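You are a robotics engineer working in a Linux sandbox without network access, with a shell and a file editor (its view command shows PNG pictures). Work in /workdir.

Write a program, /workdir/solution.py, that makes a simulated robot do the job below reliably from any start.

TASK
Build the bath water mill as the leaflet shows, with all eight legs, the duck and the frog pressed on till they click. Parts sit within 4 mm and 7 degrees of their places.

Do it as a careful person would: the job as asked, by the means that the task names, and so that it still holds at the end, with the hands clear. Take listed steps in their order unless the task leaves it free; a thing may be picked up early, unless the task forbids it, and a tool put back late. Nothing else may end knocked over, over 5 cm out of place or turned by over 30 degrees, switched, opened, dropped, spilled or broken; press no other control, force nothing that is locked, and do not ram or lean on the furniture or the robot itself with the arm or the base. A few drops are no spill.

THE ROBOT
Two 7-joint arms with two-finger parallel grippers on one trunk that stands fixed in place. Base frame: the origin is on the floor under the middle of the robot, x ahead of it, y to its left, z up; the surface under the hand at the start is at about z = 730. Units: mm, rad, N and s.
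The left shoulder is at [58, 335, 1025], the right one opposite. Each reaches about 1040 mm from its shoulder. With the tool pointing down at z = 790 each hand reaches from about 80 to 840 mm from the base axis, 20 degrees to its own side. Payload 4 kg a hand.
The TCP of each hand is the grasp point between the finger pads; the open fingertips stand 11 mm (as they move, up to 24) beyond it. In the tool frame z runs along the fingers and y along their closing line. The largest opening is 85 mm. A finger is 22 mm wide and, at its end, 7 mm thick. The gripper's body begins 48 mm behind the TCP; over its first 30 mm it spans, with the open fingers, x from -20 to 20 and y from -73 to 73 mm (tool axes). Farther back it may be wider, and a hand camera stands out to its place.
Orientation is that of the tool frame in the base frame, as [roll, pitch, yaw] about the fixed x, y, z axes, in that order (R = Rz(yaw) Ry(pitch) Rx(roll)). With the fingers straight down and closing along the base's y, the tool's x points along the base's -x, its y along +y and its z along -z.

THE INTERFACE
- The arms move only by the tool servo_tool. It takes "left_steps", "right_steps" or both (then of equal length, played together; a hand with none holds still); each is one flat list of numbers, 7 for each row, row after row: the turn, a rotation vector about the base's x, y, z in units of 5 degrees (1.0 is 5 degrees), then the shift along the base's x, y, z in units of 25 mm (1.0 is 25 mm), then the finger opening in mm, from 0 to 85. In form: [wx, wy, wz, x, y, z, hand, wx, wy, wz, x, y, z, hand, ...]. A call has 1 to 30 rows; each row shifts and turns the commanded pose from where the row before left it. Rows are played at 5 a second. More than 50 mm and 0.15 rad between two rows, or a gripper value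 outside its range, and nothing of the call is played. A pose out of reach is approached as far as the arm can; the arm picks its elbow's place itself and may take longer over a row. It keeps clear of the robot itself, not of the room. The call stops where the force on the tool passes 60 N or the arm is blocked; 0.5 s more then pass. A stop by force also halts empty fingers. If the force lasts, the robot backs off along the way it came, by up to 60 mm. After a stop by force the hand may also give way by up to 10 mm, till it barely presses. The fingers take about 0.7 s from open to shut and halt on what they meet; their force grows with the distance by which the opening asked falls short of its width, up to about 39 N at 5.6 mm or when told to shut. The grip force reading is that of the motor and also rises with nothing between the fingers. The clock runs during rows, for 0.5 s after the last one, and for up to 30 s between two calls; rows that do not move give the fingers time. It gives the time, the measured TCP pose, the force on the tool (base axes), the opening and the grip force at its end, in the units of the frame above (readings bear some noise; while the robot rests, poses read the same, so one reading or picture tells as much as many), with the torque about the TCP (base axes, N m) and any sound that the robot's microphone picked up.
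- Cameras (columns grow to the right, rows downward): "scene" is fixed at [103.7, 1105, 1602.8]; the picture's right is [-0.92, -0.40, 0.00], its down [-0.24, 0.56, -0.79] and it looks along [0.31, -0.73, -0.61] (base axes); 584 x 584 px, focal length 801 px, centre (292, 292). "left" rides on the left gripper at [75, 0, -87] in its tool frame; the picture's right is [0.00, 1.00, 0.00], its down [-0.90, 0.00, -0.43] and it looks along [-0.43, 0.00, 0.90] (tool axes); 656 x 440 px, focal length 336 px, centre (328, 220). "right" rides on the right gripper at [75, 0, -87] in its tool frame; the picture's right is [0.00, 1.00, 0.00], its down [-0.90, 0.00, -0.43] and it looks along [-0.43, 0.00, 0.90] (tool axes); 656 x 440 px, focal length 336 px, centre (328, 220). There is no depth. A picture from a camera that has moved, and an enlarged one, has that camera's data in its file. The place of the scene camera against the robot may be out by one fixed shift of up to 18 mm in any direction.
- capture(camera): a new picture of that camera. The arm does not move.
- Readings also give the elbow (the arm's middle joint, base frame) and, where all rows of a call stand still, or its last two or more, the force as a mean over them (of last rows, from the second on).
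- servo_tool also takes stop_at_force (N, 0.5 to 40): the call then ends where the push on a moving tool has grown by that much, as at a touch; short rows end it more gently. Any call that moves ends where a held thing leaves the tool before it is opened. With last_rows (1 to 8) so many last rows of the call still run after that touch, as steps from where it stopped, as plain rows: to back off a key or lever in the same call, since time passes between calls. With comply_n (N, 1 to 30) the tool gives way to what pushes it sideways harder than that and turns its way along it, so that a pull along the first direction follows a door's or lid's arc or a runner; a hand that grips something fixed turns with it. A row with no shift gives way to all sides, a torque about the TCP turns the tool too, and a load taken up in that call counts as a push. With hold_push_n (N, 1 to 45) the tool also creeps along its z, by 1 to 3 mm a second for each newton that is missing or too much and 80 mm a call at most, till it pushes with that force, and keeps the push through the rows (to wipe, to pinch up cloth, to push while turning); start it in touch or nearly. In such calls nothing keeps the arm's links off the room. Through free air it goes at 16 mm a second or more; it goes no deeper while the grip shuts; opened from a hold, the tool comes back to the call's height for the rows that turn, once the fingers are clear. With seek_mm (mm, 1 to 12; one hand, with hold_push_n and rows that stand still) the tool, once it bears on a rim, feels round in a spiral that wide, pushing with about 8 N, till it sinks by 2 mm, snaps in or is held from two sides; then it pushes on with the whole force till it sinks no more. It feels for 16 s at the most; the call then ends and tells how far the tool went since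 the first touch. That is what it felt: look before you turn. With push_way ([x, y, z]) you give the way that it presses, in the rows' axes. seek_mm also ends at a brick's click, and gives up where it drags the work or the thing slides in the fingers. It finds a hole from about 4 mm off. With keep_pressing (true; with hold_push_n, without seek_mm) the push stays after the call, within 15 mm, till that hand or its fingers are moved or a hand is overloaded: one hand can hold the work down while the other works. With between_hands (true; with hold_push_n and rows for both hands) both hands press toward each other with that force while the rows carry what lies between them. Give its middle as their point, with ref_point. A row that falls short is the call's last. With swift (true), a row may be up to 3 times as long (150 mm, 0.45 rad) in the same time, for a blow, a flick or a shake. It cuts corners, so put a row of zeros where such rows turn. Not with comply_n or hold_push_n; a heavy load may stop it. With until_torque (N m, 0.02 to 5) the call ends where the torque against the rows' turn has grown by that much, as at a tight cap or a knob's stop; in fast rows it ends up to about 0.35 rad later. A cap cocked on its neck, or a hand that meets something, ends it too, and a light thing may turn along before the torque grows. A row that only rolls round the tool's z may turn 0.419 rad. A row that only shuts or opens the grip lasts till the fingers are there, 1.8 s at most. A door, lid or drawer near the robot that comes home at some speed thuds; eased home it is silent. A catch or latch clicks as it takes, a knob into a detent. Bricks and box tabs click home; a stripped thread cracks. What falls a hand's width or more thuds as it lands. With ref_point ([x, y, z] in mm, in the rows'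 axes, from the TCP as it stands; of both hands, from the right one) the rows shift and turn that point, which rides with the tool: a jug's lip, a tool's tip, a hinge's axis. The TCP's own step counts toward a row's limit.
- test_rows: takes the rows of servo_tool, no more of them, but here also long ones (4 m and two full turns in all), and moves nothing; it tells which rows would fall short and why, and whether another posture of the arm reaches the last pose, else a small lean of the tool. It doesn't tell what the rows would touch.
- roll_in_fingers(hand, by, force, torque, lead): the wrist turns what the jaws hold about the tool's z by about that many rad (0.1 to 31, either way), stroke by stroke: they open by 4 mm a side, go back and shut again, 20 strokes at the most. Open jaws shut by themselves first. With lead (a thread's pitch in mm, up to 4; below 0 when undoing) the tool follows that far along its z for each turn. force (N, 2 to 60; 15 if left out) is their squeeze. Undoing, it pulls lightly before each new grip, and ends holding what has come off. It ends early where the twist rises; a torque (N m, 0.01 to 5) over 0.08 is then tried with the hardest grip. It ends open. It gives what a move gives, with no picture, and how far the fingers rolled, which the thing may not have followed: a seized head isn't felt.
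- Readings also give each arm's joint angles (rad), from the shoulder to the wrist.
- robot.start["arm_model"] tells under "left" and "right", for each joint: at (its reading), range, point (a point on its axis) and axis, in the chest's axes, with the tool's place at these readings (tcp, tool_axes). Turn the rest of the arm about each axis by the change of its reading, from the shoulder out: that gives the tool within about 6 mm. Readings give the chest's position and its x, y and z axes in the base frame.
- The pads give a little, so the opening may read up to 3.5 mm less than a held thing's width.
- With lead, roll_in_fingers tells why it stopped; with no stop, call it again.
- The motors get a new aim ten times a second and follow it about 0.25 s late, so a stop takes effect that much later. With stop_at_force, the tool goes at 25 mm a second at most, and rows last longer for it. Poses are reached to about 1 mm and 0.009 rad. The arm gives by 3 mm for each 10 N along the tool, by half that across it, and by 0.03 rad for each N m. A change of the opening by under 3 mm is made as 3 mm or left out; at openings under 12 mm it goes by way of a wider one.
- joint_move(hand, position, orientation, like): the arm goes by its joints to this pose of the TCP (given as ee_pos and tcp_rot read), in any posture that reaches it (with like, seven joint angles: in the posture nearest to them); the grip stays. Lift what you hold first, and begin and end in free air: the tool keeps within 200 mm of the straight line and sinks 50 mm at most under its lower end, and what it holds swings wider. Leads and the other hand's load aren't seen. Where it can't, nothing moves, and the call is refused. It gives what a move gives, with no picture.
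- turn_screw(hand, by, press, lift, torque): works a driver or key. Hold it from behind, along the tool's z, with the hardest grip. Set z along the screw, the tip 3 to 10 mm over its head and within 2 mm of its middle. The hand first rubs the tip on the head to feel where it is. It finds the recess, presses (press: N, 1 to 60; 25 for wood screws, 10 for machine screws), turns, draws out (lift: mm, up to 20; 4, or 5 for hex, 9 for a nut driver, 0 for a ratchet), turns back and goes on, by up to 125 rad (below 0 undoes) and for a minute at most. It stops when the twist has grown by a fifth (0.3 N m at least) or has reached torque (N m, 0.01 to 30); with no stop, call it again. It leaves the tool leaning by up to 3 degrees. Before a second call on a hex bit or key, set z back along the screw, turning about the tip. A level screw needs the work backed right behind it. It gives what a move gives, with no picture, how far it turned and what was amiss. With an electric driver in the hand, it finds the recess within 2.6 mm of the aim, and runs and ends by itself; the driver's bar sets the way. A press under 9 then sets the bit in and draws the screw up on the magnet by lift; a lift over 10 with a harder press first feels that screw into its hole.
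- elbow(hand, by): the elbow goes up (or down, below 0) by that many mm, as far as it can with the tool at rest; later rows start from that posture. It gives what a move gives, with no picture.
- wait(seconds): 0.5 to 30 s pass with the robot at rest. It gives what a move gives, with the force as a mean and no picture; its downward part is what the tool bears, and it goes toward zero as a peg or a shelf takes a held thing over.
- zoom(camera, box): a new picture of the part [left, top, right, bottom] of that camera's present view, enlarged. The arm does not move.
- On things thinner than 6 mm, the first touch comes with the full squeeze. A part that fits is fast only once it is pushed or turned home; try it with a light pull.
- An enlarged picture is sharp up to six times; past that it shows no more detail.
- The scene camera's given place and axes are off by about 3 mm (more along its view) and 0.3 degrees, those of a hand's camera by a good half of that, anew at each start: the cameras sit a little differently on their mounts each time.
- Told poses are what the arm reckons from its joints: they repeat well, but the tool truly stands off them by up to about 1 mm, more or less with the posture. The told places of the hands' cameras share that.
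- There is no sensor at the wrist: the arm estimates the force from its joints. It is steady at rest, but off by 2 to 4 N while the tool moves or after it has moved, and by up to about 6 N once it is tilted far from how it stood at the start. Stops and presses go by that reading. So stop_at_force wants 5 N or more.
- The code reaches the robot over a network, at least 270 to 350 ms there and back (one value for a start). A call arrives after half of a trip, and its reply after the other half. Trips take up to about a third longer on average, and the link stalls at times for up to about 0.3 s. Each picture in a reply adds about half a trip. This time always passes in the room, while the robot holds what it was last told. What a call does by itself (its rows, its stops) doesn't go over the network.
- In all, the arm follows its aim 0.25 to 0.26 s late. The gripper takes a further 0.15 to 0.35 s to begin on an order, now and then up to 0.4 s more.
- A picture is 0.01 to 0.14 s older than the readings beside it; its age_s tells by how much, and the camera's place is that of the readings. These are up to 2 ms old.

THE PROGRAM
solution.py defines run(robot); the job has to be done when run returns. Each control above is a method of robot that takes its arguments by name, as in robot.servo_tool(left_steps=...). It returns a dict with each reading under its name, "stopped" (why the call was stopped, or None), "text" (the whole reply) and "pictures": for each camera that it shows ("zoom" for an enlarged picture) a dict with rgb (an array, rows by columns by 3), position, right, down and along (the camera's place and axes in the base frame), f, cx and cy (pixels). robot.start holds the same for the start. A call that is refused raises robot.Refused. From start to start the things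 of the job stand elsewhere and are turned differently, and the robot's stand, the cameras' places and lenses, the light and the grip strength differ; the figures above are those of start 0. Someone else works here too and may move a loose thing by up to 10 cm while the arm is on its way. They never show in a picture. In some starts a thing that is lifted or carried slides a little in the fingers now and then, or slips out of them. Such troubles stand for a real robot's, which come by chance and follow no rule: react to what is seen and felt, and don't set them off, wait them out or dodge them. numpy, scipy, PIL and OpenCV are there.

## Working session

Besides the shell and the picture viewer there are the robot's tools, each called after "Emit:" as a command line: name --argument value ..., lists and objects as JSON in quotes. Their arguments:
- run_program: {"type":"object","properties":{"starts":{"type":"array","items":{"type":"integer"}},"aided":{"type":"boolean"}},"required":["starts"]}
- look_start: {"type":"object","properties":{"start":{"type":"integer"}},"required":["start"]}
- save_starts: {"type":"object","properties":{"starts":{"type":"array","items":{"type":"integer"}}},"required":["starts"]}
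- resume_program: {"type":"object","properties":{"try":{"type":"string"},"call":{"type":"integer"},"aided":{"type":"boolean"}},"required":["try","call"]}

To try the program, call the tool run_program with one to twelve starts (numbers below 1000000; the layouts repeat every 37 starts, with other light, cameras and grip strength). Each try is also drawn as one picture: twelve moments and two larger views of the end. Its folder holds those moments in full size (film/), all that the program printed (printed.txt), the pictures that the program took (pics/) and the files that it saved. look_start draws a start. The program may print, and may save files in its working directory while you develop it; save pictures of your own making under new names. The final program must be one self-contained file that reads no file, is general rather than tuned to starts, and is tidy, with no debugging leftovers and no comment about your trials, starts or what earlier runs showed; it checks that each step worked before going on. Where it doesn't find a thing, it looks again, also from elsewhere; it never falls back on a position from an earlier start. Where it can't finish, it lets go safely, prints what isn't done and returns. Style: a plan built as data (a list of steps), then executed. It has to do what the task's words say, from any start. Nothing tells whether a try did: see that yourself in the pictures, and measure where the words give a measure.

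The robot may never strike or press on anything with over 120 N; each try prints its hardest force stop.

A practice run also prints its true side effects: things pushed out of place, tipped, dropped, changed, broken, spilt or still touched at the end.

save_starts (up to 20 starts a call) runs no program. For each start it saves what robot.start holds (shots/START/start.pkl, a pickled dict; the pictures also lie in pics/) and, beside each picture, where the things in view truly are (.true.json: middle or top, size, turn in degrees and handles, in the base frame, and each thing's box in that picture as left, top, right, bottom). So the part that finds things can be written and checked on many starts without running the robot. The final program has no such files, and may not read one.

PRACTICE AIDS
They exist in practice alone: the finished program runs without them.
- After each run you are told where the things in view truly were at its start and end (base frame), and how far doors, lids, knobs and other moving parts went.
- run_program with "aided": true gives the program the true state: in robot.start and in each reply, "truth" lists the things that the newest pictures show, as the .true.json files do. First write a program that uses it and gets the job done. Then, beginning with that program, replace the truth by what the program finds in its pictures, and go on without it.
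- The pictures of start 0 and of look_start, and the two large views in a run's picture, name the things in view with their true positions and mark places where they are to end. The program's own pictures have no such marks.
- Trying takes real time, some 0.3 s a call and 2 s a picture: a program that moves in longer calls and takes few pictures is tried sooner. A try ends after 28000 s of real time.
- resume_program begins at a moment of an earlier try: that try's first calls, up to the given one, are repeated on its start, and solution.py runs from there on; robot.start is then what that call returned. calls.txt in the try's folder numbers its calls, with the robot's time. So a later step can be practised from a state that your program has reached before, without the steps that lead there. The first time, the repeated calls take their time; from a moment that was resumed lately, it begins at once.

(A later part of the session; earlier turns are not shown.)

```bash
cd /workdir; cat src/46_hand.py src/60_bench.py
```

```text
# ---------------------------------------------------------------- one hand

DOWN = np.diag([-1.0, 1, -1])
ARMS_APART, HEADROOM, HIGH, WIDE = 170, 80, 995, 85


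class Mishap(Exception):
    """Something went otherwise than planned."""


class Lost(Mishap):
    """Things are not where they were."""


class Refusal(Mishap):
    """The robot would not make a move."""


class Hand:
    def __init__(self, robot, side, readings):
        self.robot, self.side, self.readings = robot, side, readings
        self.sign = 1 if side == 'left' else -1
        chest = pose(readings['chest position'], np.array(readings['chest axes']).T)
        self.chain = Chain(readings['arm_model'][side], chest)
        first = readings['pictures'][side]
        self.mount, self.gain, self.lens = camera_mount(first), wood_gain([first]), first
        self.other = None
        self.opening = WIDE  # as it was asked for
        self.held, self.grip = None, None  # the part in the fingers, and its pose in the tool frame
        self.first_grip, self.first_width = None, None  # that pose and the opening before any sliding
        self.source = None  # where the held part lay
        self.post, self.post_bones = None, None  # where the hand waits, and where its arm is then
        self.bias = None  # how far its camera is out at the post, against that of the other hand
        self.shunned = []  # tool poses that are better not tried again

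    def read(self, name):
        return np.array(self.readings[f'{self.side}_{name}'])

    @property
    def tool(self):
        return pose(self.read('ee_pos'), Rotation.from_euler('xyz', self.read('tcp_rot')).as_matrix())

    @property
    def width(self):
        return round(float(self.read('grip_width')))

    @property
    def posture(self):
        return self.read('joint angles')

    @property
    def bones(self):
        return self.chain.bones(self.tool, self.read('elbow'))

    @property
    def body(self):
        """The hand's skin, with what it holds."""
        own = hand_skin(5 * round(self.width / 5))
        if self.held is None:
            return own
        load = apply(self.grip, self.held.shape.skin)
        return Skin(np.r_[own.points, load], np.r_[own.coarseness, np.full(len(load), 3)])

    def ease(self, tools, headroom=HEADROOM):
        """How awkward each tool pose is (inf: out of reach), and the best swivel for it."""
        q, room, elbows = self.chain.postures(tools)
        higher, more_room, _ = self.chain.postures(shifted(tools, headroom * EZ))
        room = np.minimum(room, more_room) * (np.abs(higher - q).max(-1) < 1.2) * (elbows[..., 2] > TABLE + 230)
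        cost = np.where(room > 0.08, 0.12 / np.clip(room, 0.08, 0.6) - 0.2, np.inf)
        cost += 0.3 * (SWIVELS + 0.6 * self.sign) ** 2
        rows, swivel = np.arange(len(tools)), cost.argmin(1)
        cost, bones = cost[rows, swivel], self.chain.bones(tools, elbows[rows, swivel])
        ahead = bones[:, 6:, 0].min(1)
        cost += np.where(ahead > 145, np.maximum(180 - ahead, 0) / 20, np.inf)
        if self.other.post is not None:
            cost[separation(bones + 50 * EZ, self.other.post_bones) < ARMS_APART + 10] = np.inf
        for tool in self.shunned:
            aside = np.linalg.norm(tools[:, :2, 3] - tool[:2, 3], axis=1)
            cost += 3 * ((aside < 20) & (apart(tools, tool)[1] < 20))
        return cost, swivel

    def call(self, control, **arguments):
        try:
            reply = getattr(self.robot, control)(**arguments)
        except self.robot.Refused as refusal:
            raise Refusal(f'{control} was refused: {refusal}') from None
        self.readings.update(reply)
        if self.held is not None:
            self.held.pose = self.tool @ self.grip
            self.held.clicked |= any('heard' in line and 'snap' in line for line in reply['text'].splitlines())
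            if self.width < 8 and not self.held.clicked:
                lost, self.held = self.held, None
                lost.pose = None
                raise Mishap(f'the {lost.kind.name} slipped out')
        return reply

    def play(self, steps, **options):
        """Plays rows of a turn (rad) and a shift (mm); tells whether all of them ran."""
        rows = np.c_[steps / np.repeat([np.radians(5), 25], 3), np.full(len(steps), self.opening)]
        calls = ({f'{self.side}_steps': rows[i:i + 30].ravel().tolist(), **options} for i in range(0, len(rows), 30))
        return not any(self.call('servo_tool', **arguments)['stopped'] for arguments in calls)

    def glide(self, goal, pace=25, guard=None):
        """Goes straight to a pose, by pace mm a row; tells whether it did so without a touch of guard N."""
        here = self.tool
        step = np.r_[log_rot(goal[:3, :3] @ here[:3, :3].T), goal[:3, 3] - here[:3, 3]]
        count = int(max(np.linalg.norm(step[:3]) / 0.08, np.linalg.norm(step[3:]) / pace)) + 1
        return self.play(np.tile(step / count, (count, 1)), **({'stop_at_force': guard} if guard else {}))

    def go(self, goal, pace=25, guard=None):
        """Glides to a pose that ought to be free."""
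        free = self.glide(goal, pace, guard)
        if free and max(apart(self.tool, goal)) > 2:
            free = self.glide(goal, pace, guard)
        if not free or max(apart(self.tool, goal)) > 5:
            self.shunned.append(goal)
            raise Mishap(f'the {self.side} hand fell short')

    def rise(self, mm, pace=15):
        self.glide(shifted(self.tool, mm * EZ), pace)

    def back_off(self, mm):
        """Rises, unless the hand is high already or the other arm is over it."""
        if self.tool[2, 3] < HIGH and separation(self.bones + mm * EZ, self.other.bones) > ARMS_APART - 20:
            self.rise(mm)

    def swing(self, path):
        """Follows a line of postures by the joints, in shorter pieces if that is refused; tells whether it did."""
        tool = self.chain.forward(path[-1])[0]
        try:
            reply = self.call('joint_move', hand=self.side, position=tool[:3, 3].tolist(), like=path[-1].tolist(),
                              orientation=Rotation.from_matrix(tool[:3, :3]).as_euler('xyz').tolist())
        except Refusal:
            return len(path) > 7 and all(map(self.swing, np.array_split(path, 2)))
        if reply['stopped']:
            raise Mishap(f'the {self.side} arm was stopped: {reply["stopped"]}')
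        return True

    def fingers(self, opening):
        if min(opening, WIDE) != self.opening:
            self.opening = float(min(opening, WIDE))
            self.play(np.zeros((1, 6)))
            self.play(np.zeros((2, 6)))

    def press(self, newtons, **options):
        self.play(np.zeros((9, 6)), hold_push_n=newtons, push_way=[0, 0, -1], **options)

    def ease_off(self, unloaded):
        """Rises till the tool hardly presses, given what the upward force read in free air."""
        for _ in range(3):
            push = self.read('ft_force')[2] - unloaded
            if push > 5:
                self.rise(0.35 * push, 4)

    def picture(self, at=None, radius=None):
        """A new picture, and where the hands are; with at, it is enlarged to show that radius round this point."""
        control, arguments = 'capture', {}
        if at is not None:
            local, size = point(inverse(self.tool @ self.mount), at), np.array(self.lens['rgb'].shape[1::-1])
            scale = self.lens['f'] / max(local[2], 1)
            half = size * max(radius * scale / size[1], 0.11)
            if half[1] < 0.45 * size[1]:
                middle = np.clip(local[:2] * scale + (self.lens['cx'], self.lens['cy']), half, size - half)
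                control, arguments = 'zoom', {'box': np.r_[middle - half, middle + half].tolist()}
        picture = self.call(control, camera=self.side, **arguments)['pictures']['zoom' if arguments else self.side]
        return dict(picture, hands=[([s for s, _ in gripper(hand.width)], hand.tool) for hand in (self, self.other)])

    def view(self, at=None, radius=None):
        return self.view_of(self.picture(at, radius))

    def view_of(self, picture):
        view = View(picture, camera_of(picture) @ inverse(MOUNT) @ self.mount, self.gain)
        view.hands = [s for solids, tool in picture['hands'] for s in silhouettes(solids, tool, view)]
        return view


def separation(bones, others):
    return np.linalg.norm(bones[..., None, :] - others, axis=-1).min((-1, -2))


def viewpoints(target, distances, slopes, headings=np.arange(0, 360, 30), twists=np.arange(0, 360, 45)):
    """Tool poses whose camera looks at the target from these slopes off the vertical; at twist 0 it is underneath."""
    distance, slope, azimuth, twist = grid(distances, slopes, headings, twists).T
    rot = turn(EZ, azimuth) @ turn(EY, slope) @ turn(EZ, twist + 90) @ DOWN
    return pose(target - distance[:, None] * rot[:, :, 2], rot) @ inverse(MOUNT)


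# ---------------------------------------------------------------- the table as the robot knows it

CONTENTS = [LEAFLET, BASE, LEG_BOARD, WHEEL_BOARD, DECK, ORANGE_WHEEL, PINK_WHEEL, BEAM, BEAM, HOPPER, HOPPER, DUCK,
            *[RED_LEG] * 4, *[GREEN_LEG] * 4, FROG]
HOVERS = np.array([25, 50, 80, 110, 140, 180, 230])


class Bench:
    """Keeps track of all things, looks at them, and moves the hands through free air."""

    def __init__(self, robot):
        readings = dict(robot.start)
        self.hands = [Hand(robot, side, readings) for side in ('left', 'right')]
        self.hands[0].other, self.hands[1].other = self.hands[1], self.hands[0]
        self.things = [Thing(kind) for kind in CONTENTS]
        self.base, self.table, self.surveys = self.things[CONTENTS.index(BASE)], None, 0

    def known(self, *without):
        return [t for t in self.things if t.pose is not None and t not in without]

    def loose(self):
        return [t for t in self.known() if t.kind in HANDLING and t.step is None]

    def built(self):
        return [self.base] + [t for t in self.things if t.step is not None]

    def relief(self, *without):
        return Relief(self.known(*without, *(hand.held for hand in self.hands)))

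    def put_mill(self, where):
        change = where @ inverse(self.base.pose)
        for thing in self.built():
            thing.pose = change @ thing.pose
        self.base.pose = where

    # -- moving

    def hovers(self, hand, relief, tool, like):
        """Free ways out from a tool pose, up or up and back: (length, pose, the posture there nearest to like)."""
        found = [(0, tool, like)]
        for way, extra in ((EZ, 0), (unit(EZ - 1.5 * tool[:3, 2] * (1, 1, 0)), 20)):
            tools = shifted(tool, np.outer(HOVERS, way))
            postures, room, _ = hand.chain.postures(tools)
            nearest = (np.abs(postures - like).sum(-1) + 99 * (room < 0.05)).argmin(1)
            track = shifted(tool, np.outer(np.arange(0, HOVERS[-1] + 1, 5), way))
            free = np.minimum.accumulate(relief.clearance(track, hand.body))
            found += [(mm + extra, tools[i], postures[i, k]) for i, (mm, k) in enumerate(zip(HOVERS, nearest))
                      if room[i, k] > 0.05 and np.abs(postures[i, k] - like).max() < 1.2
                      and (not extra or (way[2] < 0.98 and free[mm // 5] >= free[0]))]
        return found

    def is_free(self, hand, relief, path, spare=15):
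        """Whether a line of postures keeps off the other arm, the trunk and all things, with some mm to spare."""
        tools, elbows, _ = hand.chain.forward(path)
        bones, body = hand.chain.bones(tools, elbows), hand.body
        body = Skin(body.points, np.maximum(body.coarseness, (spare + 7) / 4))
        least = min(ARMS_APART - 35 + spare, separation(hand.bones, hand.other.bones) - 5)
        return (separation(bones, hand.other.bones).min() > least and bones[:, 6:, 0].min() > 115 + spare
                and relief.clearance(shifted(tools, -spare * EZ), body).min() > 4)

    def route(self, hand, relief, tool, posture, goal):
        """The lowest way up, across by the joints and down to a pose: (pose to rise to, posture to go to), or None."""
        postures, room, _ = hand.chain.postures(goal[None])
        swivel = hand.ease(goal[None], 0)[1][0]
        ends = self.hovers(hand, relief, goal, postures[0, swivel]) if room[0, swivel] > 0.05 else []
        pairs = itertools.product(self.hovers(hand, relief, tool, posture), ends)
        for (_, above, start), (_, _, end) in sorted(pairs, key=lambda pair: pair[0][0] + pair[1][0]):
            if self.is_free(hand, relief, line(start, end)):
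                return above, end
        return None

    def routes(self, hand, relief, goal):
        """One route to a pose, or else two by way of a place high up, or none."""
        direct = self.route(hand, relief, hand.tool, hand.posture, goal)
        if direct:
            return [direct]
        places = grid((480, 380), (0, -130, 130), [1060]) + goal[1, 3] * EY
        for via in [*pose(places, goal[:3, :3]), pose((430, 280 * hand.sign, 1080), DOWN)]:
            first = self.route(hand, relief, hand.tool, hand.posture, via)
            second = first and self.route(hand, relief, hand.chain.forward(first[1])[0], first[1], goal)
            if second:
                return [first, second]
        return []

    def cross(self, hand, relief, above, end):
        """Follows a route; tells whether it could."""
        if apart(hand.tool, above)[0] > 5:
            hand.glide(above)
        path = line(hand.posture, end)
        pieces = np.array_split(path[1:], int(np.abs(end - hand.posture)[:6].max() / 0.9) + 1)
        return self.is_free(hand, relief, path, 5) and all(map(hand.swing, pieces))

    def unwind(self, hand, relief):
        """Rises a little, and brings the arm into a roomy posture for the same tool pose."""
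        hand.back_off(30)
        (postures,), (room,), _ = hand.chain.postures(hand.tool[None])
        for k in np.argsort(0.05 * np.abs(postures - hand.posture).sum(1) - np.minimum(room, 0.3)):
            path = line(hand.posture, postures[k])
            if room[k] > 0 and self.is_free(hand, relief, path, 5) and hand.swing(path[-1:]):
                return

    def travel(self, hand, goal, guard=None):
        """Takes a hand to a pose, from above."""
        relief = self.relief()
        for _ in range(4):
            routes = self.routes(hand, relief, goal)
            if routes and all(self.cross(hand, relief, *route) for route in routes):
                return hand.go(goal, guard=guard)
            self.unwind(hand, relief)
        hand.shunned.append(goal)
        raise Mishap(f'no free way for the {hand.side} hand')

    def choose_posts(self):
        """Each hand's post is off to its side, from where its camera sees the mill."""
        for hand in self.hands:
            headings = hand.sign * np.arange(85, 126, 10)
            tools = viewpoints(self.base.middle + 70 * EZ, (480, 560, 640), (52, 60), headings, twists=(0,))
            outward = hand.sign * tools[:, 1, 3]
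            hand.other.post, kept = None, hand.other.post
            cost, swivel = hand.ease(tools, 0)
            hand.other.post = kept
            low = self.relief().clearance(shifted(tools, -60 * EZ), hand_skin(WIDE)) < 4
            k = np.argmin(cost + np.abs(outward - 430) / 60 + 9 * low)
            hand.post, hand.bias = tools[k], None
            hand.post_bones = hand.chain.bones(tools[k], hand.chain.postures(tools[k:k + 1])[2][0, swivel[k]])

    def park(self, hand):
        if max(apart(hand.tool, hand.post)) > 8:
            self.travel(hand, hand.post)
        if hand.held is None:
            hand.fingers(WIDE)

    # -- looking

    def overview(self):
        """Pictures from a lattice of places high over the table, a little elsewhere each time."""
        free = [hand for hand in self.hands if hand.held is None]
        dx, dy = [(0, 0), (-50, 70), (40, -60)][self.surveys % 3]
        columns = (450, 150) if len(free) == 2 else (400, 140, -80)
        places = [(x, y) for k, x in enumerate((310, 460, 610)) for y in (columns if k % 2 == 0 else columns[::-1])]
        views = []
        for hand in self.hands:
            if self.surveys:
                self.park(hand)
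            else:
                hand.go(pose((450, 450 * hand.sign, HIGH + 20), DOWN), 45)
        for hand in free:
            pictures = []
            for x, y in places:
                goal = pose((x + dx, (y + dy) * hand.sign, HIGH), DOWN)
                if self.surveys and not pictures:
                    self.travel(hand, goal)
                hand.glide(goal, 45)
                pictures.append(hand.picture())
            if self.surveys:
                self.park(hand)
            else:
                hand.gain = wood_gain(pictures)
                hand.glide(pose((450, 450 * hand.sign, HIGH + 20), DOWN), 45)
            views += map(hand.view_of, pictures)
        self.surveys += 1
        return views

    def take_stock(self, views):
        """Finds again what was known, and searches for the rest."""
        votes = Votes(views, 92 + max([t.middle[2] - TABLE for t in self.built()[1:]], default=0))
        self.table = self.table or votes.table()
        votes.keep_over(self.table)
        held = [hand.held for hand in self.hands]
        for thing in self.things:
            if thing.step is None and thing not in held:
                self.locate(thing, views, votes)
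            if thing.pose is not None:
                votes.strike_out(thing)
        for thing in self.loose():
            if thing not in held:
                thing.pose = refine(thing.kind, thing.pose, views, self.known(thing), COARSE[2:]).pose

    def locate(self, thing, views, votes):
        """Looks for a thing where it was last seen, and else all over the table."""
        kind, found = thing.kind, None
        others = self.known(thing) if thing is not self.base else self.known(*self.built())
        if thing.pose is not None:
            found = refine(kind, thing.pose, views, self.known(thing))
            if found.count < 30 or (kind not in HANDLING and thing is not self.base):
                return
        if found is None or found.share < 0.7 * kind.sure:
            again = search(kind, votes, views, others)
            if found is None or found.share < kind.sure / 2 or (again and again.share > found.share):
                found = again
        if thing is not self.base:
            thing.pose = found and found.pose
        elif found and len(self.built()) > 1:
            self.put_mill(nearest_twin(BASE, found.pose, thing.pose))
        elif found:
            thing.pose = front_forward(found.pose, views)

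    def survey(self):
        """Looks over the whole table, again from elsewhere while something is missing."""
        for _ in range(3):
            self.take_stock(self.overview())
            if self.base.pose is None:
                self.surveys = 0
                continue
            self.choose_posts()
            if all(t.pose is not None for t in self.things if t.kind in HANDLING):
                return

    def inspect(self, thing, hand=None):
        """Looks closely at a loose thing and its neighbours from two sides."""
        middle, views = thing.middle, []
        hand = hand or self.hands[int(middle[1] < 0)]
        tools = viewpoints(middle, thing.shape.reach + np.array([190, 280]), (26, 38))
        sights = (tools @ MOUNT)[:, :3, 3] - middle
        rays = middle + unit(sights)[:, None] * np.arange(20, 200, 6)[:, None]
        cost = 4 * (self.relief(thing).height(rays) > rays[..., 2]).any(1) + np.linalg.norm(sights, axis=1) / 40
        for _ in range(2):
            k = self.face(hand, tools, cost)
            views.append(hand.view(middle, thing.shape.reach + 35))
            cost += np.interp(angle(sights, sights[k]), (0, 44, 45), (12, 3, 0))
        near = sorted((t for t in self.loose() if np.linalg.norm(t.middle - middle) < thing.shape.reach + 35),
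                      key=lambda t: t is thing)
        for each in near:
            found = refine(each.kind, each.pose, views, self.known(each))
            if found.share > 0.6 * each.kind.sure and found.count > 40:
                each.pose = found.pose
            elif each is thing:
                thing.pose = None
                raise Mishap(f'the {thing.kind.name} is not where it was')

    def watch(self, hand):
        """The mill as this hand's camera and that of the other, at its post, see it; both views are brought into
        line. While the hand is empty it has the better view, and sets the other camera's bias."""
        mill, observer = self.built(), hand.other
        middle = self.base.middle + (max(t.middle[2] for t in mill) - TABLE + 25) / 2 * EZ
        views = [hand.view(), observer.view(middle, 145)]
        views[1].shift(0 if observer.bias is None else observer.bias)
        rigid = [t for t in mill if t.step is None or t.step.clicks]
        shape, others = joined([(t.shape, inverse(self.base.pose) @ t.pose) for t in rigid]), self.known(*rigid)
        start = shifted(self.base.pose, (TABLE - self.base.pose[2, 3]) * EZ)
        found = fit(shape, start, views[1:], others, FLAT)
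        if hand.held is None:
            slack, depth = (0.5, 3 if observer.bias is None else 1), 0.012
        else:
            slack, depth = (0.7, 0.4), 0.004
        found = fit(shape, found.pose, views, others, FLAT, COARSE[1:], slack=slack, depth=depth)
        if found.share < 0.45:
            raise Lost('the mill is not where it was')
        aside = found.drifts[0] * (1, 1, 0)  # the mill's height is known better than any view tells it
        views[1].shift(aside - found.drifts[1])
        for view, doubt in zip(views, found.doubts):
            view.doubt = doubt + 0.15 ** 2 * np.eye(3)
        if hand.held is None:
            observer.bias = (0 if observer.bias is None else observer.bias) + aside - found.drifts[1]
        self.put_mill(shifted(found.pose, aside))
        return views

    def face(self, hand, tools, extra=0):
        """Goes to the handiest of some viewpoints; tells which."""
        cost, swivel = hand.ease(tools, 0)
        cost += np.where(self.relief().clearance(shifted(tools, -25 * EZ), hand_skin(WIDE)) > 4, extra, np.inf)
        postures = hand.chain.postures(tools)[0][np.arange(len(tools)), swivel]
        k = np.argmin(cost + 0.6 * np.abs(postures - hand.posture).max(1))
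        self.park(hand.other)
        self.travel(hand, tools[k])
        return k

    def look_at_mill(self, hand):
        self.face(hand, viewpoints(self.base.middle + 30 * EZ, (290, 350), (15, 30)))
        return self.watch(hand)
```

```bash
cd /workdir; cat src/50_planner.py src/44_grasps.py; cat tmp/drop.py; ls runs | tail -5; ls runs/038* | head -30
```

```text
# ---------------------------------------------------------------- choosing grasps

Move = namedtuple('Move', 'cost hand thing grasp width gap rest')
Push = namedtuple('Push', 'cost hand thing start stroke')
RUN_UP, SHORTEST_PUSH, LONGEST_PUSH = 8, 36, 132
STEEPEST, TIGHTEST, REGRASP = 68, 1.4, 3.0
PICK_GAPS, RELEASE_GAP = (10, 7, 4.5, 2.5), 4


def grasp_costs(hands, relief, poses, twins, grasps, gaps=(RELEASE_GAP,), askew=12, bystanders=None):
    """What it costs each hand to hold a part at each pose by each grasp; the best twin and finger gap for that.

    bystanders: the relief of what must not get between the fingers.
    """
    tools = poses[:, None, None] @ (twins[:, None] @ grasps.pose)
    shape, tools = tools.shape[:3], tools.reshape(-1, 4, 4)
    tilt, roll = angle(tools[:, :3, 2], -EZ), np.abs(90 - angle(tools[:, :3, 1], EZ))
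    cost, gap = np.full((len(hands), len(tools)), np.inf), np.zeros(len(tools))
    some = np.flatnonzero((tilt < STEEPEST) & (roll < askew))
    for part in np.array_split(some, len(some) // 3000 + 1):
        cost[:, part] = [hand.ease(tools[part])[0] + 0.7 * (tilt[part] / 45) ** 2 + roll[part] / 20 for hand in hands]
    widths = np.broadcast_to(grasps.width, shape).ravel()
    for width in np.unique(widths):
        some = np.flatnonzero((widths == width) & np.isfinite(cost).any(0))
        fitting = [min(g, (WIDE - width) / 2) for g in gaps]
        room = np.array([relief.clearance(tools[some], hand_skin(width, g)) for g in fitting])
        if bystanders:
            room = np.minimum(room, [bystanders.clearance(tools[some], jaws_skin(width, g)) for g in fitting])
        best = room.max(0)
        cost[:, some] += np.where(best >= TIGHTEST, 1.5 * (ROOMY / np.maximum(best, TIGHTEST) - 1), np.inf)
        gap[some] = np.array(fitting)[room.argmax(0)]
    cost = cost.reshape(-1, *shape) + grasps.cost / 2
    return cost.min(2), cost.argmin(2), gap.reshape(shape)


def free_spots(relief, table, count):
    """Flat places on the table with much room round them, well away from its edge and from each other."""
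    points = grid(np.arange(280, 760, 10), np.arange(-560, 561, 10), [TABLE])
    points[:, 2] = relief.height(points)
    points = points[(beyond(table.planes, points) < -55) & (points[:, 2] < TABLE + 10)]
    room = np.full(len(points), 110.0)
    for radius in range(100, 0, -5):
        step = relief.height(points[:, None] + lathe([(radius, 0)], sides=48)) - points[:, 2:]
        room[(step.max(1) > (1.5 if radius < 35 else 10)) | ((step.min(1) < -1.5) & (radius < 35))] = radius
    worth, chosen = np.where(room >= 35, room - 0.12 * np.linalg.norm(points[:, :2] - (480, 0), axis=1), -np.inf), []
    while len(chosen) < count and np.isfinite(worth).any():
        chosen.append(points[worth.argmax()])
        worth[np.linalg.norm(points - chosen[-1], axis=1) < 110] = -np.inf
    return chosen


def rest_poses(kind, relief, table):
    """Poses in which a part can be left at free spots."""
    poses, axis = [], HANDLING[kind].axis
    for spot, rest in itertools.product(free_spots(relief, table, 6), HANDLING[kind].rests):
        alike = len(kind.twins) > 2 and abs(rest @ axis)[2] > 0.99
        for rot in turn(EZ, np.arange(0, 1 if alike else 360, 30)) @ rest:
            poses.append(pose(spot - np.r_[(rot @ kind.shape.middle)[:2], (kind.shape.corners @ rot[2]).min()], rot))
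    poses = np.reshape(poses, (-1, 4, 4))
    body = Skin(kind.shape.skin, np.full(len(kind.shape.skin), 2))
    return poses[relief.clearance(shifted(poses, 5 * EZ), body) > 4]


class Options:
    """The ways to move one loose part: straight to a seat, to a rest from which it can get there, or by a push.

    It takes the relief of the table both with the part and without it.
    """

    def __init__(self, hands, relief, without, thing, grasps):
        self.hands, self.thing, self.kind, self.relief, self.without = hands, thing, thing.kind, relief, without
        self.grasps, self.level = grasps, levelling(thing.kind, thing.pose)
        self.picks, self.twins, self.gaps = self.costs(relief, (thing.pose @ self.level)[None], PICK_GAPS, without)

    def costs(self, relief, poses, gaps=(RELEASE_GAP,), bystanders=None):
        askew = 28 if HANDLING[self.kind].axis is None else 12
        return grasp_costs(self.hands, relief, poses, self.kind.twins, self.grasps, gaps, askew, bystanders)

    def seating(self, seat):
        return np.where(self.grasps.firm, self.costs(self.without, (seat @ self.level)[None])[0], np.inf)

    def best(self, onward, rests=(None,)):
        """The cheapest move, given what it costs to go on with each hand, destination and grasp; or None."""
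        total = self.picks + onward
        if not np.isfinite(total).any():
            return None
        hand, place, grasp = np.unravel_index(total.argmin(), total.shape)
        twin = self.twins[hand, 0, grasp]
        tool = self.level @ self.kind.twins[twin] @ self.grasps.pose[grasp]
        return Move(total.min(), self.hands[hand], self.thing, tool, self.grasps.width[grasp],
                    self.gaps[0, twin, grasp], rests[place])

    def direct(self, seat):
        return self.best(self.seating(seat))

    def by_rest(self, table, seat=None):
        """A move to a rest; with a seat, to one from which at most three more moves lead there."""
        if not np.isfinite(self.picks).any():
            return None
        rests = rest_poses(self.kind, self.without, table)
        holding = self.costs(self.without, rests)[0]
        togo = np.where(rests[:, 2, 2] > 0.99, 0.0, 1.0)
        if seat is not None:
            togo = (holding + self.seating(seat)).min((0, 2))
            for _ in range(2):
                onward = (holding + togo[:, None]).min(1, keepdims=True, initial=np.inf)
                togo = np.minimum(togo, (holding + onward).min((0, 2)) + 2 * REGRASP)
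        return self.best(holding + togo[:, None] + REGRASP, rests @ inverse(self.level))

    def plight(self, by):
        """How hemmed in and how hard to take the part would be if it were shifted so."""
        around = lathe([(self.thing.shape.reach * k + 20, 0) for k in (0.3, 0.8, 1.3)], self.thing.middle + by)
        picks = self.costs(self.without, shifted(self.thing.pose @ self.level, by)[None])[0]
        return np.minimum(self.without.height(around) - TABLE, 50).mean() / 3 + min(picks.min(), 10)

    def pushes(self, table, axes):
        """Pushes with the shut fingertips that bring the part into the open; some run along the given axes."""
        own, middle, fingers = apply(self.thing.pose, self.thing.shape.skin), self.thing.middle, hand_skin(0)
        core = Skin(0.6 * (own - middle) + middle, np.ones(len(own)))
        azimuth, tilt, spin = grid(np.arange(0, 360, 30), (0, 20, 40, 55), np.arange(0, 360, 90)).T
        rots = axes @ turn(EZ, azimuth) @ turn(EY, tilt) @ turn(EZ, spin) @ DOWN
        tools = pose(middle - tip(0) * rots[:, :, 2], rots)
        tools = shifted(tools, np.outer(own[:, 2].min() + 6 - apply(tools, fingers.points)[..., 2].min(1), EZ))
        for way in axes[:, 0] @ turn(EZ, np.arange(0, 360, 15)):
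            starts = shifted(tools, -(np.max((middle - own) @ way) + RUN_UP + 9) * way)
            room = self.relief.clearance(starts, fingers)
            for mm in range(12, LONGEST_PUSH + 1, 12):
                room = np.minimum(room, self.without.clearance(shifted(starts, mm * way), fingers))
                free = self.without.clearance(pose([mm * way]), core)[0] > 0 and room.max() >= TIGHTEST
                if not free or beyond(table.planes, middle + mm * way) > -70:
                    break
                if mm >= SHORTEST_PUSH:
                    cost = np.where(room >= TIGHTEST, ROOMY / np.maximum(room, TIGHTEST), np.inf)
                    cost += self.plight((mm - RUN_UP) * way) + (tilt / 45) ** 2 + mm / 100
                    for hand in self.hands:
                        total = cost + hand.ease(starts)[0] + hand.ease(shifted(starts, mm * way))[0]
                        yield Push(total.min(), hand, self.thing, starts[total.argmin()], mm * way)
# ---------------------------------------------------------------- ways to hold the parts

Grasps = namedtuple('Grasps', 'pose width cost firm')
Handling = namedtuple('Handling', 'grasps axis rests rise flat')


def pinches(width, close, spots, leans, depths, toward=-EZ, turns=ONCE, cost=0.0, firm=True):
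    """Tool poses in a part's frame. The fingers point along toward, leant about their closing line, and their tips
    pass a spot by some depth. Later spots cost more. Only a firm grasp serves to fit the part."""
    found = []
    for (k, spot), lean, depth, y, t in itertools.product(enumerate(spots), leans, depths, (close, -close), turns):
        z = turn(close, lean) @ toward
        tool = t @ pose(spot + (depth - tip(width)) * z, np.array([np.cross(y, z), y, z]).T)
        found.append((tool, width, cost + 0.15 * k + 0.15 * (max(depths) - depth), firm))
    return found


def handling(found, axis=None, lying=(), rise=15, flat=True):
    """axis: the grasps go all round it. lying: leans about x at which the part rests, besides upright.
    rise: how far above its seat the part is still free of it. flat: the pads square it up."""
    return Handling(Grasps(*map(np.array, zip(*found))), axis, turn(EX, np.array([0, *lying])), rise, flat)


def on_axis(*heights):
    return np.outer(heights, EZ)


def duck_pinches(spin):
    """Grasps across the oval body of a duck that has toppled; oblique ones hold badly."""
    close = turn(EZ, spin) @ EX
    width, cost = 2 * round(np.linalg.norm(close * (21.6, 16.2, 0))), 6 * np.sin(np.radians(2 * spin)) ** 4
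    return pinches(width, close, on_axis(21), (50, 60, 72, 90, 125), (3.5, 7), cost=cost, firm=False)


BEAM_SPOTS = (0, -18, 18, -66, 66)
LEG_HANDLING = handling(
    pinches(21, EX, on_axis(34, 41), (0, 15, 30), (8,))
    + pinches(21, EX, on_axis(30, 38, 22, 45, 14), (35, 45, 55, 65), (1.5, 4, 7))
    + pinches(21, EX, on_axis(26, 38, 14, 47, 3), (75, 90, 110, 130, 155), (4, 7.5), firm=False)
    + pinches(61, EZ, on_axis(30.5), (0,), (2, 6, 8.5), EY, cost=1, firm=False),
    axis=EZ, lying=[90])
WHEEL_HANDLING = handling(
    pinches(36, EY, on_axis(22), (0,), (2, 7))
    + pinches(72, EX, [16.7 * EY], (-30, -45, -60), (8,), cost=1, firm=False),
    axis=EY, rise=18)
BEAM_HANDLING = handling(
    pinches(18, EY, grid(BEAM_SPOTS, [0], [12]), (-40, -25, -12, 0, 12, 25, 40), (1, 4, 8))
    + pinches(23, EZ, grid(BEAM_SPOTS, [0], [11.5]), (-25, 0, 25), (1, 6), EY, firm=False)
    + pinches(10, EX, grid((-SPAN, SPAN), [4], [32.3]), (45, 55), (-1.5, 0), cost=1, firm=False),
    lying=[90])
DECK_HANDLING = handling(
    pinches(24, EX, on_axis(17), (0, 12, 24, 36, 48), (0, 2.5, 5, 7), turns=spins(EZ, 30)[:6]),
    axis=EZ)
HOPPER_HANDLING = handling(
    pinches(54, EX, on_axis(45), (0, 15, 30, 45), (8, 12))
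    + pinches(54, EX, on_axis(45), (60, 75, 95, 115, 135), (2, 6, 10), firm=False)
    + pinches(15, EX, on_axis(2, -1), (70, 90, 110, 125), (2, 5), cost=2, firm=False),
    axis=EZ, lying=[67], rise=19)
FROG_HANDLING = handling(
    pinches(34, EX, on_axis(21), (0, 18, 23, 30), (7,), turns=spins(EZ, 10))
    + pinches(34, EX, on_axis(21), (42, 58, 90, 125), (8,), turns=spins(EZ, 30), firm=False),
    axis=EZ, lying=[90, -90], flat=False)
DUCK_HANDLING = handling(
    pinches(32, EY, on_axis(22), (-45, -30, -15, 0, 15, 30, 45), (3, 5, 9))
    + [grasp for spin in range(0, 360, 15) for grasp in duck_pinches(spin)],
    lying=[90, -90], flat=False)
STUD_GRASPS = handling(pinches(10, EX, on_axis(3), (0,), (0,))).grasps
HANDLING = {RED_LEG: LEG_HANDLING, GREEN_LEG: LEG_HANDLING, ORANGE_WHEEL: WHEEL_HANDLING, PINK_WHEEL: WHEEL_HANDLING,
            BEAM: BEAM_HANDLING, DECK: DECK_HANDLING, HOPPER: HOPPER_HANDLING, FROG: FROG_HANDLING, DUCK: DUCK_HANDLING}


def nudged(grasps):
    """The grasps with the pads a little to either side; they serve to get a part out of a tight place."""
    width, cost = np.repeat(grasps.width, 2), np.repeat(grasps.cost, 2)
    return Grasps(product(grasps.pose, np.array(slides(EX, 5))), width, cost, np.zeros(len(cost), bool))


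def levelling(kind, where):
    """The turn about a round part's axis that lays its x level."""
    axis = HANDLING[kind].axis
    turns = ONCE if axis is None else spins(axis, 1)
    return turns[np.abs((where @ turns)[:, 2, 0]).argmin()]


def pinched(kind, grip, meant):
    """A part's pose in the tool frame once the fingers have centred it and squared it up as the grasp meant."""
    where = grip
    if HANDLING[kind].flat:
        axis = HANDLING[kind].axis
        side = meant[1, :3]
        if axis is not None and abs(side @ axis) < 0.5:
            along = grip[:3, :3] @ axis
            where = turned(grip, align(along, along * (1, 0, 1)), 20 * EZ)
        else:
            where = turned(grip, align(grip[:3, :3] @ side, EY), 20 * EZ)
    return shifted(where, (point(meant, kind.shape.middle) - point(where, kind.shape.middle)) * EY)


def fit_in_hand(thing, tool, grip, views, others, regripped):
    """The fit of a part that was gripped so, and whether it has slid from there between the pads.

    One view alone is easily mistaken about a long slide, so it takes a poor fit or regripped (the fingers have
    changed their opening since) to look for one.
    """
    axes = tool[:3, :3]
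    if HANDLING[thing.kind].flat:
        spread, wide = (0.7, 1, 0.7, 2, 0.6, 2), (0.7, 15, 0.7, 12, 0.6, 12)
    else:
        spread, wide = (4.5, 4.5, 4.5, 1.5, 1, 1.5), (12, 45, 12, 9, 1, 9)
    kept = fit(thing.shape, tool @ grip, views, others, spread, COARSE, axes, slack=0.2, depth=0.005)

    def slid_from(start):
        return fit(thing.shape, start, views, others, wide, (14, *COARSE), axes, slack=0.2, depth=0.005)

    best = slid_from(thing.pose)
    if regripped or kept.share < 0.3 or len(views) > 1:
        down = unit(axes[2, 1] * axes[:, 1] - EZ)
        starts = [shifted(thing.pose, mm * way) for way in (down, axes[:, 2]) for mm in (15, 30)]
        starts += [turned(thing.pose, turn(axes[:, 1], degrees), point(tool, 15 * EZ)) for degrees in (-30, 30)]
        far = max(map(slid_from, starts), key=lambda found: found.share * (found.count > 60))
        if far.count > 60 and far.share > max(0.55, best.share + 0.1, kept.share + 0.3):
            best = max(best, far, key=lambda found: filled(thing.kind, found.pose, views))
    slid = best.share > kept.share + 0.2 / len(views)
    return best if slid else kept, slid


def nearest_twin(kind, target, where):
    """The pose nearest to where in which the part would be the same as at the target."""
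    twins = target @ kind.twins
    twin = twins[apart(twins, where)[1].argmin()]
    if len(twins) <= 2:
        return twin
    axis = HANDLING[kind].axis
    return pose(twin[:3, 3], align(where[:3, :3] @ axis, twin[:3, :3] @ axis) @ where[:3, :3])


_D=dict(rng=None,armed=False,n=0)
_cross=Bench.cross; _pk=Job.pick_up; _lu=Job.line_up
def _pk2(s,m):
    _D['rng']=_D['rng'] or np.random.default_rng(int(abs(s.base.pose[:2,3].sum()*1000)))
    _pk(s,m); _D['armed']=m.rest is None and _D['rng'].random()<PDROP.get(m.thing.kind.name,.25) and _D['n']<4 and (1 if _D['rng'].random()<.65 else 2)
def _drop(s,hand,u):
    _D['armed']=False; _D['n']+=1
    t=hand.held; _log('DROP',t.kind.name,round(u,2),t.middle,'local',point(inverse(s.base.pose),t.middle))
    hand.held=None; t.pose=None; hand.fingers(hand.width+8); hand.play(np.zeros((4,6)))
    raise Mishap(f'the {t.kind.name} was dropped')
def _cr(s,hand,relief,above,end):
    if hand.held is None or _D['armed']!=1: return _cross(s,hand,relief,above,end)
    u=_D['rng'].uniform(.3,1)
    if apart(hand.tool,above)[0]>5: hand.glide(above)
    path=line(hand.posture,hand.posture+u*(end-hand.posture))
    all(map(hand.swing,np.array_split(path[1:],int(np.abs(path[-1]-hand.posture)[:6].max()/0.9)+1)))
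    _drop(s,hand,u)
def _lu2(s,hand,*a):
    if _D['armed']==2: _drop(s,hand,2)
    return _lu(s,hand,*a)
Job.pick_up=_pk2; Bench.cross=_cr; Job.line_up=_lu2
PDROP={'red leg':.08,'green leg':.2,'hopper':.35,'frog':.4,'duck':.4,'deck':.3}
038_start49
038_start52
038_start55
038_start58
038_start61
runs/038_start40:
calls.txt
f0038_inspectred0.jpg
f0042_watch1.jpg
f0045_confirm2.jpg
f0054_measure3.jpg
f0058_measure5.jpg
f0058_watch4.jpg
f0061_measure7.jpg
f0061_watch6.jpg
f0064_measure9.jpg
f0064_watch8.jpg
f0067_measure1.jpg
f0067_watch0.jpg
f0080_check3.jpg
f0080_watch2.jpg
f0089_inspectred4.jpg
f0089_inspectred5.jpg
f0092_confirm6.jpg
f0101_measure7.jpg
f0106_measure8.jpg
f0121_inspectred9.jpg
f0125_watch0.jpg
f0129_confirm1.jpg
f0138_measureSLID2.jpg
f0185_inspectred3.jpg
f0189_watch4.jpg
f0193_confirm5.jpg
f0202_measure6.jpg
f0208_measure8.jpg
```

```bash
cd /workdir; for s in 40 43 46 49 52 55 58 61; do echo "== $s"; grep -h -E "DROP|^Step|Stopped|Not done: step [0-9], the" runs/038_start$s/log.txt runs/038_start$s/printed.txt | cut -c1-150 | head -24; done
```

```text
== 40
Step 2: the red leg slipped out.
Step 2: the red leg is not where it was.
Step 2: the red leg slipped out.
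[1266 c573] DROP beam 0.42 [613.5 288.8 843.7] local [-214.8   94.7  114.2]
Step 3: the beam was dropped.
Step 3: the beam slipped out.
Step 3: the beam slipped out.
[1979 c878] DROP beam 2 [506.7  70.3 841.7] local [  0.4 -16.7 111.6]
Step 3: the beam was dropped.
[2167 c956] DROP orange wheel 2 [543.1 113.1 843.9] local [-42.1  20.  114. ]
Step 4: the orange wheel was dropped.
[2338 c1031] DROP pink wheel 0.36 [ 556.5 -150.6  860.4] local [222.2  27.1 130.5]
Step 4: the pink wheel was dropped.
Step 5: the green leg slipped out.
Step 5: no loose green leg is known.
Step 5: no loose green leg is known.
Step 5: no loose green leg is known.
Step 5: no loose green leg is known.
Step 5: no loose green leg is known.
Step 5: no loose green leg is known.
Step 5: no loose green leg is known.
Step 5: no loose green leg is known.
Stopped: the green leg would not go on.
Not done: step 5, the green leg.
== 43
[588 c317] DROP orange wheel 0.62 [605.8 -68.1 910.7] local [ 58.9  32.4 180.6]
Step 4: the orange wheel was dropped.
[812 c420] DROP pink wheel 0.45 [ 600.7 -217.7  869.6] local [207.2  41.5 139.5]
Step 4: the pink wheel was dropped.
[1184 c605] DROP green leg 0.41 [484.8  34.2 833.8] local [-33.8 -97.2 104.1]
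Step 5: the green leg was dropped.
Step 5: the green leg is not where it was.
[1757 c838] DROP green leg 0.6 [525.8 187.4 867.3] local [-189.9  -68.9  138. ]
Step 5: the green leg was dropped.
Step 5: the green leg is not where it was.
Step 5: the green leg is not where it was.
Step 5: the green leg is not where it was.
Step 5: the green leg is not where it was.
Step 5: the green leg is not where it was.
Step 5: no loose green leg is known.
Step 5: no loose green leg is known.
Step 5: no loose green leg is known.
Step 5: no loose green leg is known.
Step 5: no loose green leg is known.
Step 5: no loose green leg is known.
Step 5: no loose green leg is known.
Stopped: the green leg would not go on.
Not done: step 5, the green leg.
Not done: step 6, the deck.
== 46
[368 c193] DROP red leg 0.35 [315.6 124.2 784.5] local [ -25.7 -208.3   54.9]
Step 2: the red leg was dropped.
Step 2: no loose red leg is known.
Step 2: no loose red leg is known.
Step 2: no loose red leg is known.
Step 2: no loose red leg is known.
Step 2: no loose red leg is known.
Step 2: no loose red leg is known.
Step 2: no loose red leg is known.
Step 2: no loose red leg is known.
Stopped: the red leg would not go on.
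Not done: step 2, the red leg.
Not done: step 3, the beam.
Not done: step 3, the beam.
Not done: step 4, the orange wheel.
Not done: step 4, the pink wheel.
Not done: step 5, the green leg.
Not done: step 5, the green leg.
Not done: step 5, the green leg.
Not done: step 5, the green leg.
Not done: step 6, the deck.
Not done: step 7, the hopper.
Not done: step 7, the hopper.
Not done: step 8, the frog.
== 49
Step 2: the red leg has moved.
[749 c392] DROP orange wheel 0.95 [526.3 -33.  927.6] local [-32.2  17.3 197.6]
Step 4: the orange wheel was dropped.
[973 c494] DROP pink wheel 0.32 [ 595.2 -288.6  859.4] local [230.6  65.6 128.3]
Step 4: the pink wheel was dropped.
Step 4: the pink wheel slipped out.
[1514 c747] DROP green leg 2 [ 504.4 -161.6  879.6] local [ 94.7 -15.  149.2]
Step 5: the green leg was dropped.
[1742 c859] DROP green leg 0.72 [458.5 106.1 867.9] local [-175.5  -37.3  138.7]
Step 5: the green leg was dropped.
Step 5: the green leg is not where it was.
Step 5: the green leg is not where it was.
Step 5: the green leg is not where it was.
Step 5: the green leg is not where it was.
Step 5: the green leg is not where it was.
Step 5: the green leg is not where it was.
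Step 5: the green leg is not where it was.
Step 5: the green leg is not where it was.
Step 5: the green leg is not where it was.
Step 5: the green leg is not where it was.
Step 5: the green leg is not where it was.
Step 5: the green leg is not where it was.
Step 5: the green leg is not where it was.
Step 5: the green leg is not where it was.
== 52
Step 2: the red leg slipped out.
Step 2: the red leg slipped out.
[1192 c650] DROP green leg 0.38 [386.7 310.8 782.8] local [-256.7  253.3   52.8]
Step 5: the green leg was dropped.
[1549 c787] DROP green leg 0.83 [463.1 128.8 884.3] local [-140.2   93.2  154.2]
Step 5: the green leg was dropped.
Step 5: no loose green leg is known.
Step 5: no loose green leg is known.
Step 5: no loose green leg is known.
Step 5: no loose green leg is known.
Step 5: no loose green leg is known.
Step 5: no loose green leg is known.
Step 5: no loose green leg is known.
Step 5: no loose green leg is known.
Stopped: the green leg would not go on.
Not done: step 5, the green leg.
Not done: step 6, the deck.
Not done: step 7, the hopper.
Not done: step 7, the hopper.
Not done: step 8, the frog.
Not done: step 8, the duck.
== 55
[631 c314] DROP beam 0.62 [595.5 133.4 883.3] local [-102.3   30.   153.8]
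Step 3: the beam was dropped.
Step 3: the beam slipped out.
Step 3: the fingers missed the beam.
Step 3: the beam slipped out.
Step 3: the fingers missed the beam.
Step 3: the beam slipped out.
Step 3: the beam slipped out.
Step 3: the fingers missed the beam.
Step 3: the beam slipped out.
Step 3: the fingers missed the beam.
Step 3: the fingers missed the beam.
[2161 c929] DROP beam 0.56 [599.6 167.7 879.9] local [-136.4   35.1  150.7]
Step 3: the beam was dropped.
Step 3: the fingers missed the beam.
Step 3: the fingers missed the beam.
Step 3: the fingers missed the beam.
Step 3: the fingers missed the beam.
Step 3: the fingers missed the beam.
Step 3: the fingers missed the beam.
Step 3: the fingers missed the beam.
Step 3: the fingers missed the beam.
Step 3: the fingers missed the beam.
Stopped: the beam would not go on.
== 58
Step 2: the red leg slipped out.
Step 2: the red leg slipped out.
[1052 c457] DROP beam 2 [429.7  82.8 841.9] local [ -0.7 -15.7 111.9]
Step 3: the beam was dropped.
[1238 c533] DROP orange wheel 2 [389.  121.7 843.9] local [-42.   20.1 114. ]
Step 4: the orange wheel was dropped.
[1882 c859] DROP deck 2 [433.  119.6 915.8] local [ -0.4  19.5 185.5]
Step 6: the deck was dropped.
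[2035 c927] DROP deck 2 [433.2 117.2 916.2] local [ -0.8  19.9 186. ]
Step 6: the deck was dropped.
Step 6: the deck is not where it was.
Step 6: the deck is not where it was.
Step 6: the deck is not where it was.
Step 6: no way to take a deck.
Step 6: no way to take a deck.
Step 6: no way to take a deck.
Step 6: no way to take a deck.
Step 6: no way to take a deck.
Step 6: no way to take a deck.
Stopped: the deck would not go on.
Not done: step 6, the deck.
Not done: step 7, the hopper.
Not done: step 7, the hopper.
Not done: step 8, the frog.
== 61
[1138 c595] DROP green leg 2 [463.8 -19.3 879.5] local [-95.2  55.9 149.3]
Step 5: the green leg was dropped.
Step 5: the green leg is not where it was.
Step 7: the hopper has moved.
Step 7: the hopper is not where it was.
[2139 c1062] DROP hopper 0.92 [512.8  -4.3 975.6] local [-47.7  76.3 245.1]
Step 7: the hopper was dropped.
```

```bash
cd /workdir; cat dev/lg.sh; grep -n -B22 -A12 "green leg slipped out" runs/038_start40/log.txt | cut -c1-220 | head -80; ls runs/038_start40 | grep -v "^f[0-9]"
```

```text
#!/bin/bash
# lg.sh run from to  (call numbers) [grep -v pattern]
f=$(ls -d /workdir/runs/$1* | head -1)/log.txt
awk -v a=$2 -v b=$3 '{ if (match($0,/ c[0-9]+\]/)) c=substr($0,RSTART+2,RLENGTH-3)+0; if (c>=a && c<=b) print }' $f | grep -Ev "${4:-^$}" | sed -E 's/^\[[0-9]+ c([0-9]+)\] */\1 /; s/true\[[^]]*\] //; s/\[ +/[/g; s/ +/ /g; s/\. / /g; s/\.\]/]/g; s/stopped in row ([0-9]+) \([a-z]+ hand\): the force on the tool changed by[^[]*/touch row \1 /' | cut -c1-${W:-170}
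262-[2560 c1134]    shut 20.8 F [-0.8  0.8  1.6]
263-[2563 c1137]    measure 0.64/75 mv=[-1.1 -0.6  0.4] rot=[-0.1 -0.7  0.1] true[mill leg] d=[ 0.1 -0.7  0.9] tilt=91 yaw=84.0
264-[2577 c1143]    watch 0.82/418 mv=[-0. -0.  0.] rot=[-0.   0.  -0.1] [ 0.3 -0.5  0.9 -0.1  0.2  0.1]
265-[2577 c1143]    measure 0.76/164 mv=[ 0.2 -1.8  1.6] rot=[-0.7 -0.4 -0. ] true[mill leg] d=[-0.3 -1.9  0. ] tilt=1 yaw=-64.0
266-[2580 c1146]    watch 0.74/413 mv=[-0.1  0.4  0.1] rot=[-0.  0. -0.] [ 0.3 -0.1  0.9  0.  -0.3 -0.1]
267-[2580 c1146]    measure 0.75/171 mv=[ 0.3 -1.9  1.5] rot=[-0.8 -0.6 -0. ] true[mill leg] d=[ 0.4 -1.7  0.4] tilt=0 yaw=-64.0
268-[2586 c1147]    ! right servo_tool stopped in row 13 (right hand): the force on the tool changed by as mu  [586.9 -38.  865.1] [0.7 1.7 0. ]
269-[2588 c1148]    ! right servo_tool None heard: snap [587.5 -37.9 863.4] [-2.7 -2.1 21.7]
270-[2588 c1148]    press 22 {} clicked=True at [587.5 -37.9 863.4] F [-2.7 -2.1 21.7]
271-[2592 c1151]    let go at [587.  -37.8 863.5] F [1.3 1.1 0.8] part [94.7 55.9 90.3]
272-[2601 c1159]    watch 0.76/487 mv=[-0.1  1.   0.1] rot=[-0. -0. -0.] [ 0.3 -0.6  1.1  0.1 -0.8  0.1]
273-[2601 c1159]    check 0.89/205 mv=[-0.3  0.   0.2] rot=[-0.4  0.  -0.5] true[mill leg] d=[ 0.  -2.  -0.8] tilt=0 yaw=-64.0
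274-[2601 c1159]    check 0.40/249 mv=[ 1.  -0.5 -1.2] rot=[ 0.   0.1 -0.7] true[le wheel] d=[ 0.8 -3.9 -0.7] tilt=11 yaw=91.0
275-[2601 c1159]    check 0.50/221 mv=[-0.5 -0.4 -0.5] rot=[ 0.2  0.1 -0.2] true[le wheel] d=[-0.4 -1.7 -0.2] tilt=11 yaw=-89.0
276-[2601 c1159] DONE green leg local [95.1 55.7 89.7] err [0.4 0.4] todo 8 cpu 264 real 1578
277-[2626 c1168]    inspect-refine green leg 0.96/242 mv=[ 0.8 -0.  -0.3] turn=3 z=[0.45, -0.89, 0.01] true[mill leg] d=[-0.1 -1.  -0.9] tilt=89 yaw=30.0
278-[2626 c1168] MOVE green leg: left green leg at [360.9 490.  747.1] z0.0 cost 2.2 w21 gap 10.0 tilt 25 lean 65 rest None
279-[2631 c1172]    watch 0.74/672 mv=[ 1.4 -0.4  0. ] rot=[-0. -0.  0.] [ 0.2  0.3  0.5 -1.5 -0.9  0.8]
280-[2638 c1175]    confirm 0.96/119 mv=[-0.8  0.1 -0. ] rot=[-0.4 -0.2  0.3] true[mill leg] d=[-1.  -0.9 -0.9] tilt=89 yaw=30.0
281-[2649 c1181]    shut 20.8 F [ 2.   0.9 -1.7]
282-[2652 c1184]    measure 0.66/87 mv=[-0.5 -0.3 -0. ] rot=[0.7 0.4 0.3] true[mill leg] d=[-0.9 -0.5 -1.7] tilt=90 yaw=26.0
283-[2658 c1186]    ! left joint_move stopped (left hand): the held thing left the tool; the commanded pose   [404.5 312.5 842.4] [ 1.4  1.7 -3. ]
284:Step 5: the green leg slipped out.
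285-[2659 c1187]    ! left servo_tool None heard: thud [404.2 312.4 883. ] [ 2.   1.3 -2.1]
286-[2760 c1225] STOCK lea:[930, 224, 861] bas:[523, 72, 745] leg:[484, 370, 737] whe:[518, -218, 743] dec:[627, -216, 765] ora:[542, 115, 812] pin:[544, 30, 812] bea:[507, 71, 813] bea:[579, 73, 814] hop:[341, -103, 755
287-[2858 c1259] STOCK lea:[930, 224, 861] bas:[523, 72, 745] leg:[484, 370, 737] whe:[518, -218, 743] dec:[627, -216, 765] ora:[542, 115, 812] pin:[544, 30, 812] bea:[507, 72, 813] bea:[579, 73, 813] hop:[341, -103, 755
288-[2954 c1292] STOCK lea:[930, 224, 861] bas:[524, 72, 744] leg:[484, 370, 737] whe:[518, -218, 743] dec:[628, -217, 765] ora:[543, 115, 812] pin:[545, 30, 812] bea:[508, 71, 813] bea:[580, 73, 813] hop:[342, -103, 755
289-[2969 c1298]    inspect-refine green leg 0.95/244 mv=[1.1 0.1 0.3] turn=7 z=[0.17, 0.99, -0.0] true[mill leg] d=[-0.5 -0.  -1.7] tilt=90 yaw=-9.0
290-[2969 c1298] MOVE green leg: left green leg at [458.5 447.  747.3] z-0.0 cost 2.9 w21 gap 10.0 tilt 45 lean 45 rest None
291-[2975 c1302]    watch 0.70/558 mv=[ 1.4  0.5 -0. ] rot=[-0. -0. -0.] [-0.3 -0.2 -0.7 -1.5 -1.2  0.5]
292-[2989 c1306]    confirm 0.92/123 mv=[-0.7 -0.6 -0.1] rot=[ 0.1 -0.   0.3] true[mill leg] d=[-1.2 -0.6 -1.7] tilt=90 yaw=-9.0
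293-[3000 c1312]    shut 20.8 F [ 2.3  0.5 -1.8]
294-[3003 c1315]    measure 0.85/106 mv=[-0.4 -0.8 -1.3] rot=[0.  0.  0.3] true[mill leg] d=[-0.9 -1.1 -2.3] tilt=90 yaw=-9.0
295-[3018 c1319]    watch 0.81/485 mv=[-0.1  0.5 -0.1] rot=[-0. -0.  0.] [-0.   0.6 -0.   0.  -0.5  0.1]
296-[3018 c1319]    measure 0.64/200 mv=[ 0.2 -0.2  1.7] rot=[ 0.1  0.4 -0.1] true[mill leg] d=[ 0.6 -0.8 -0.7] tilt=0 yaw=95.0
calls.txt
film
film.png
log.txt
pics
printed.txt
rec.pkl
solution.py
states.pkl
```

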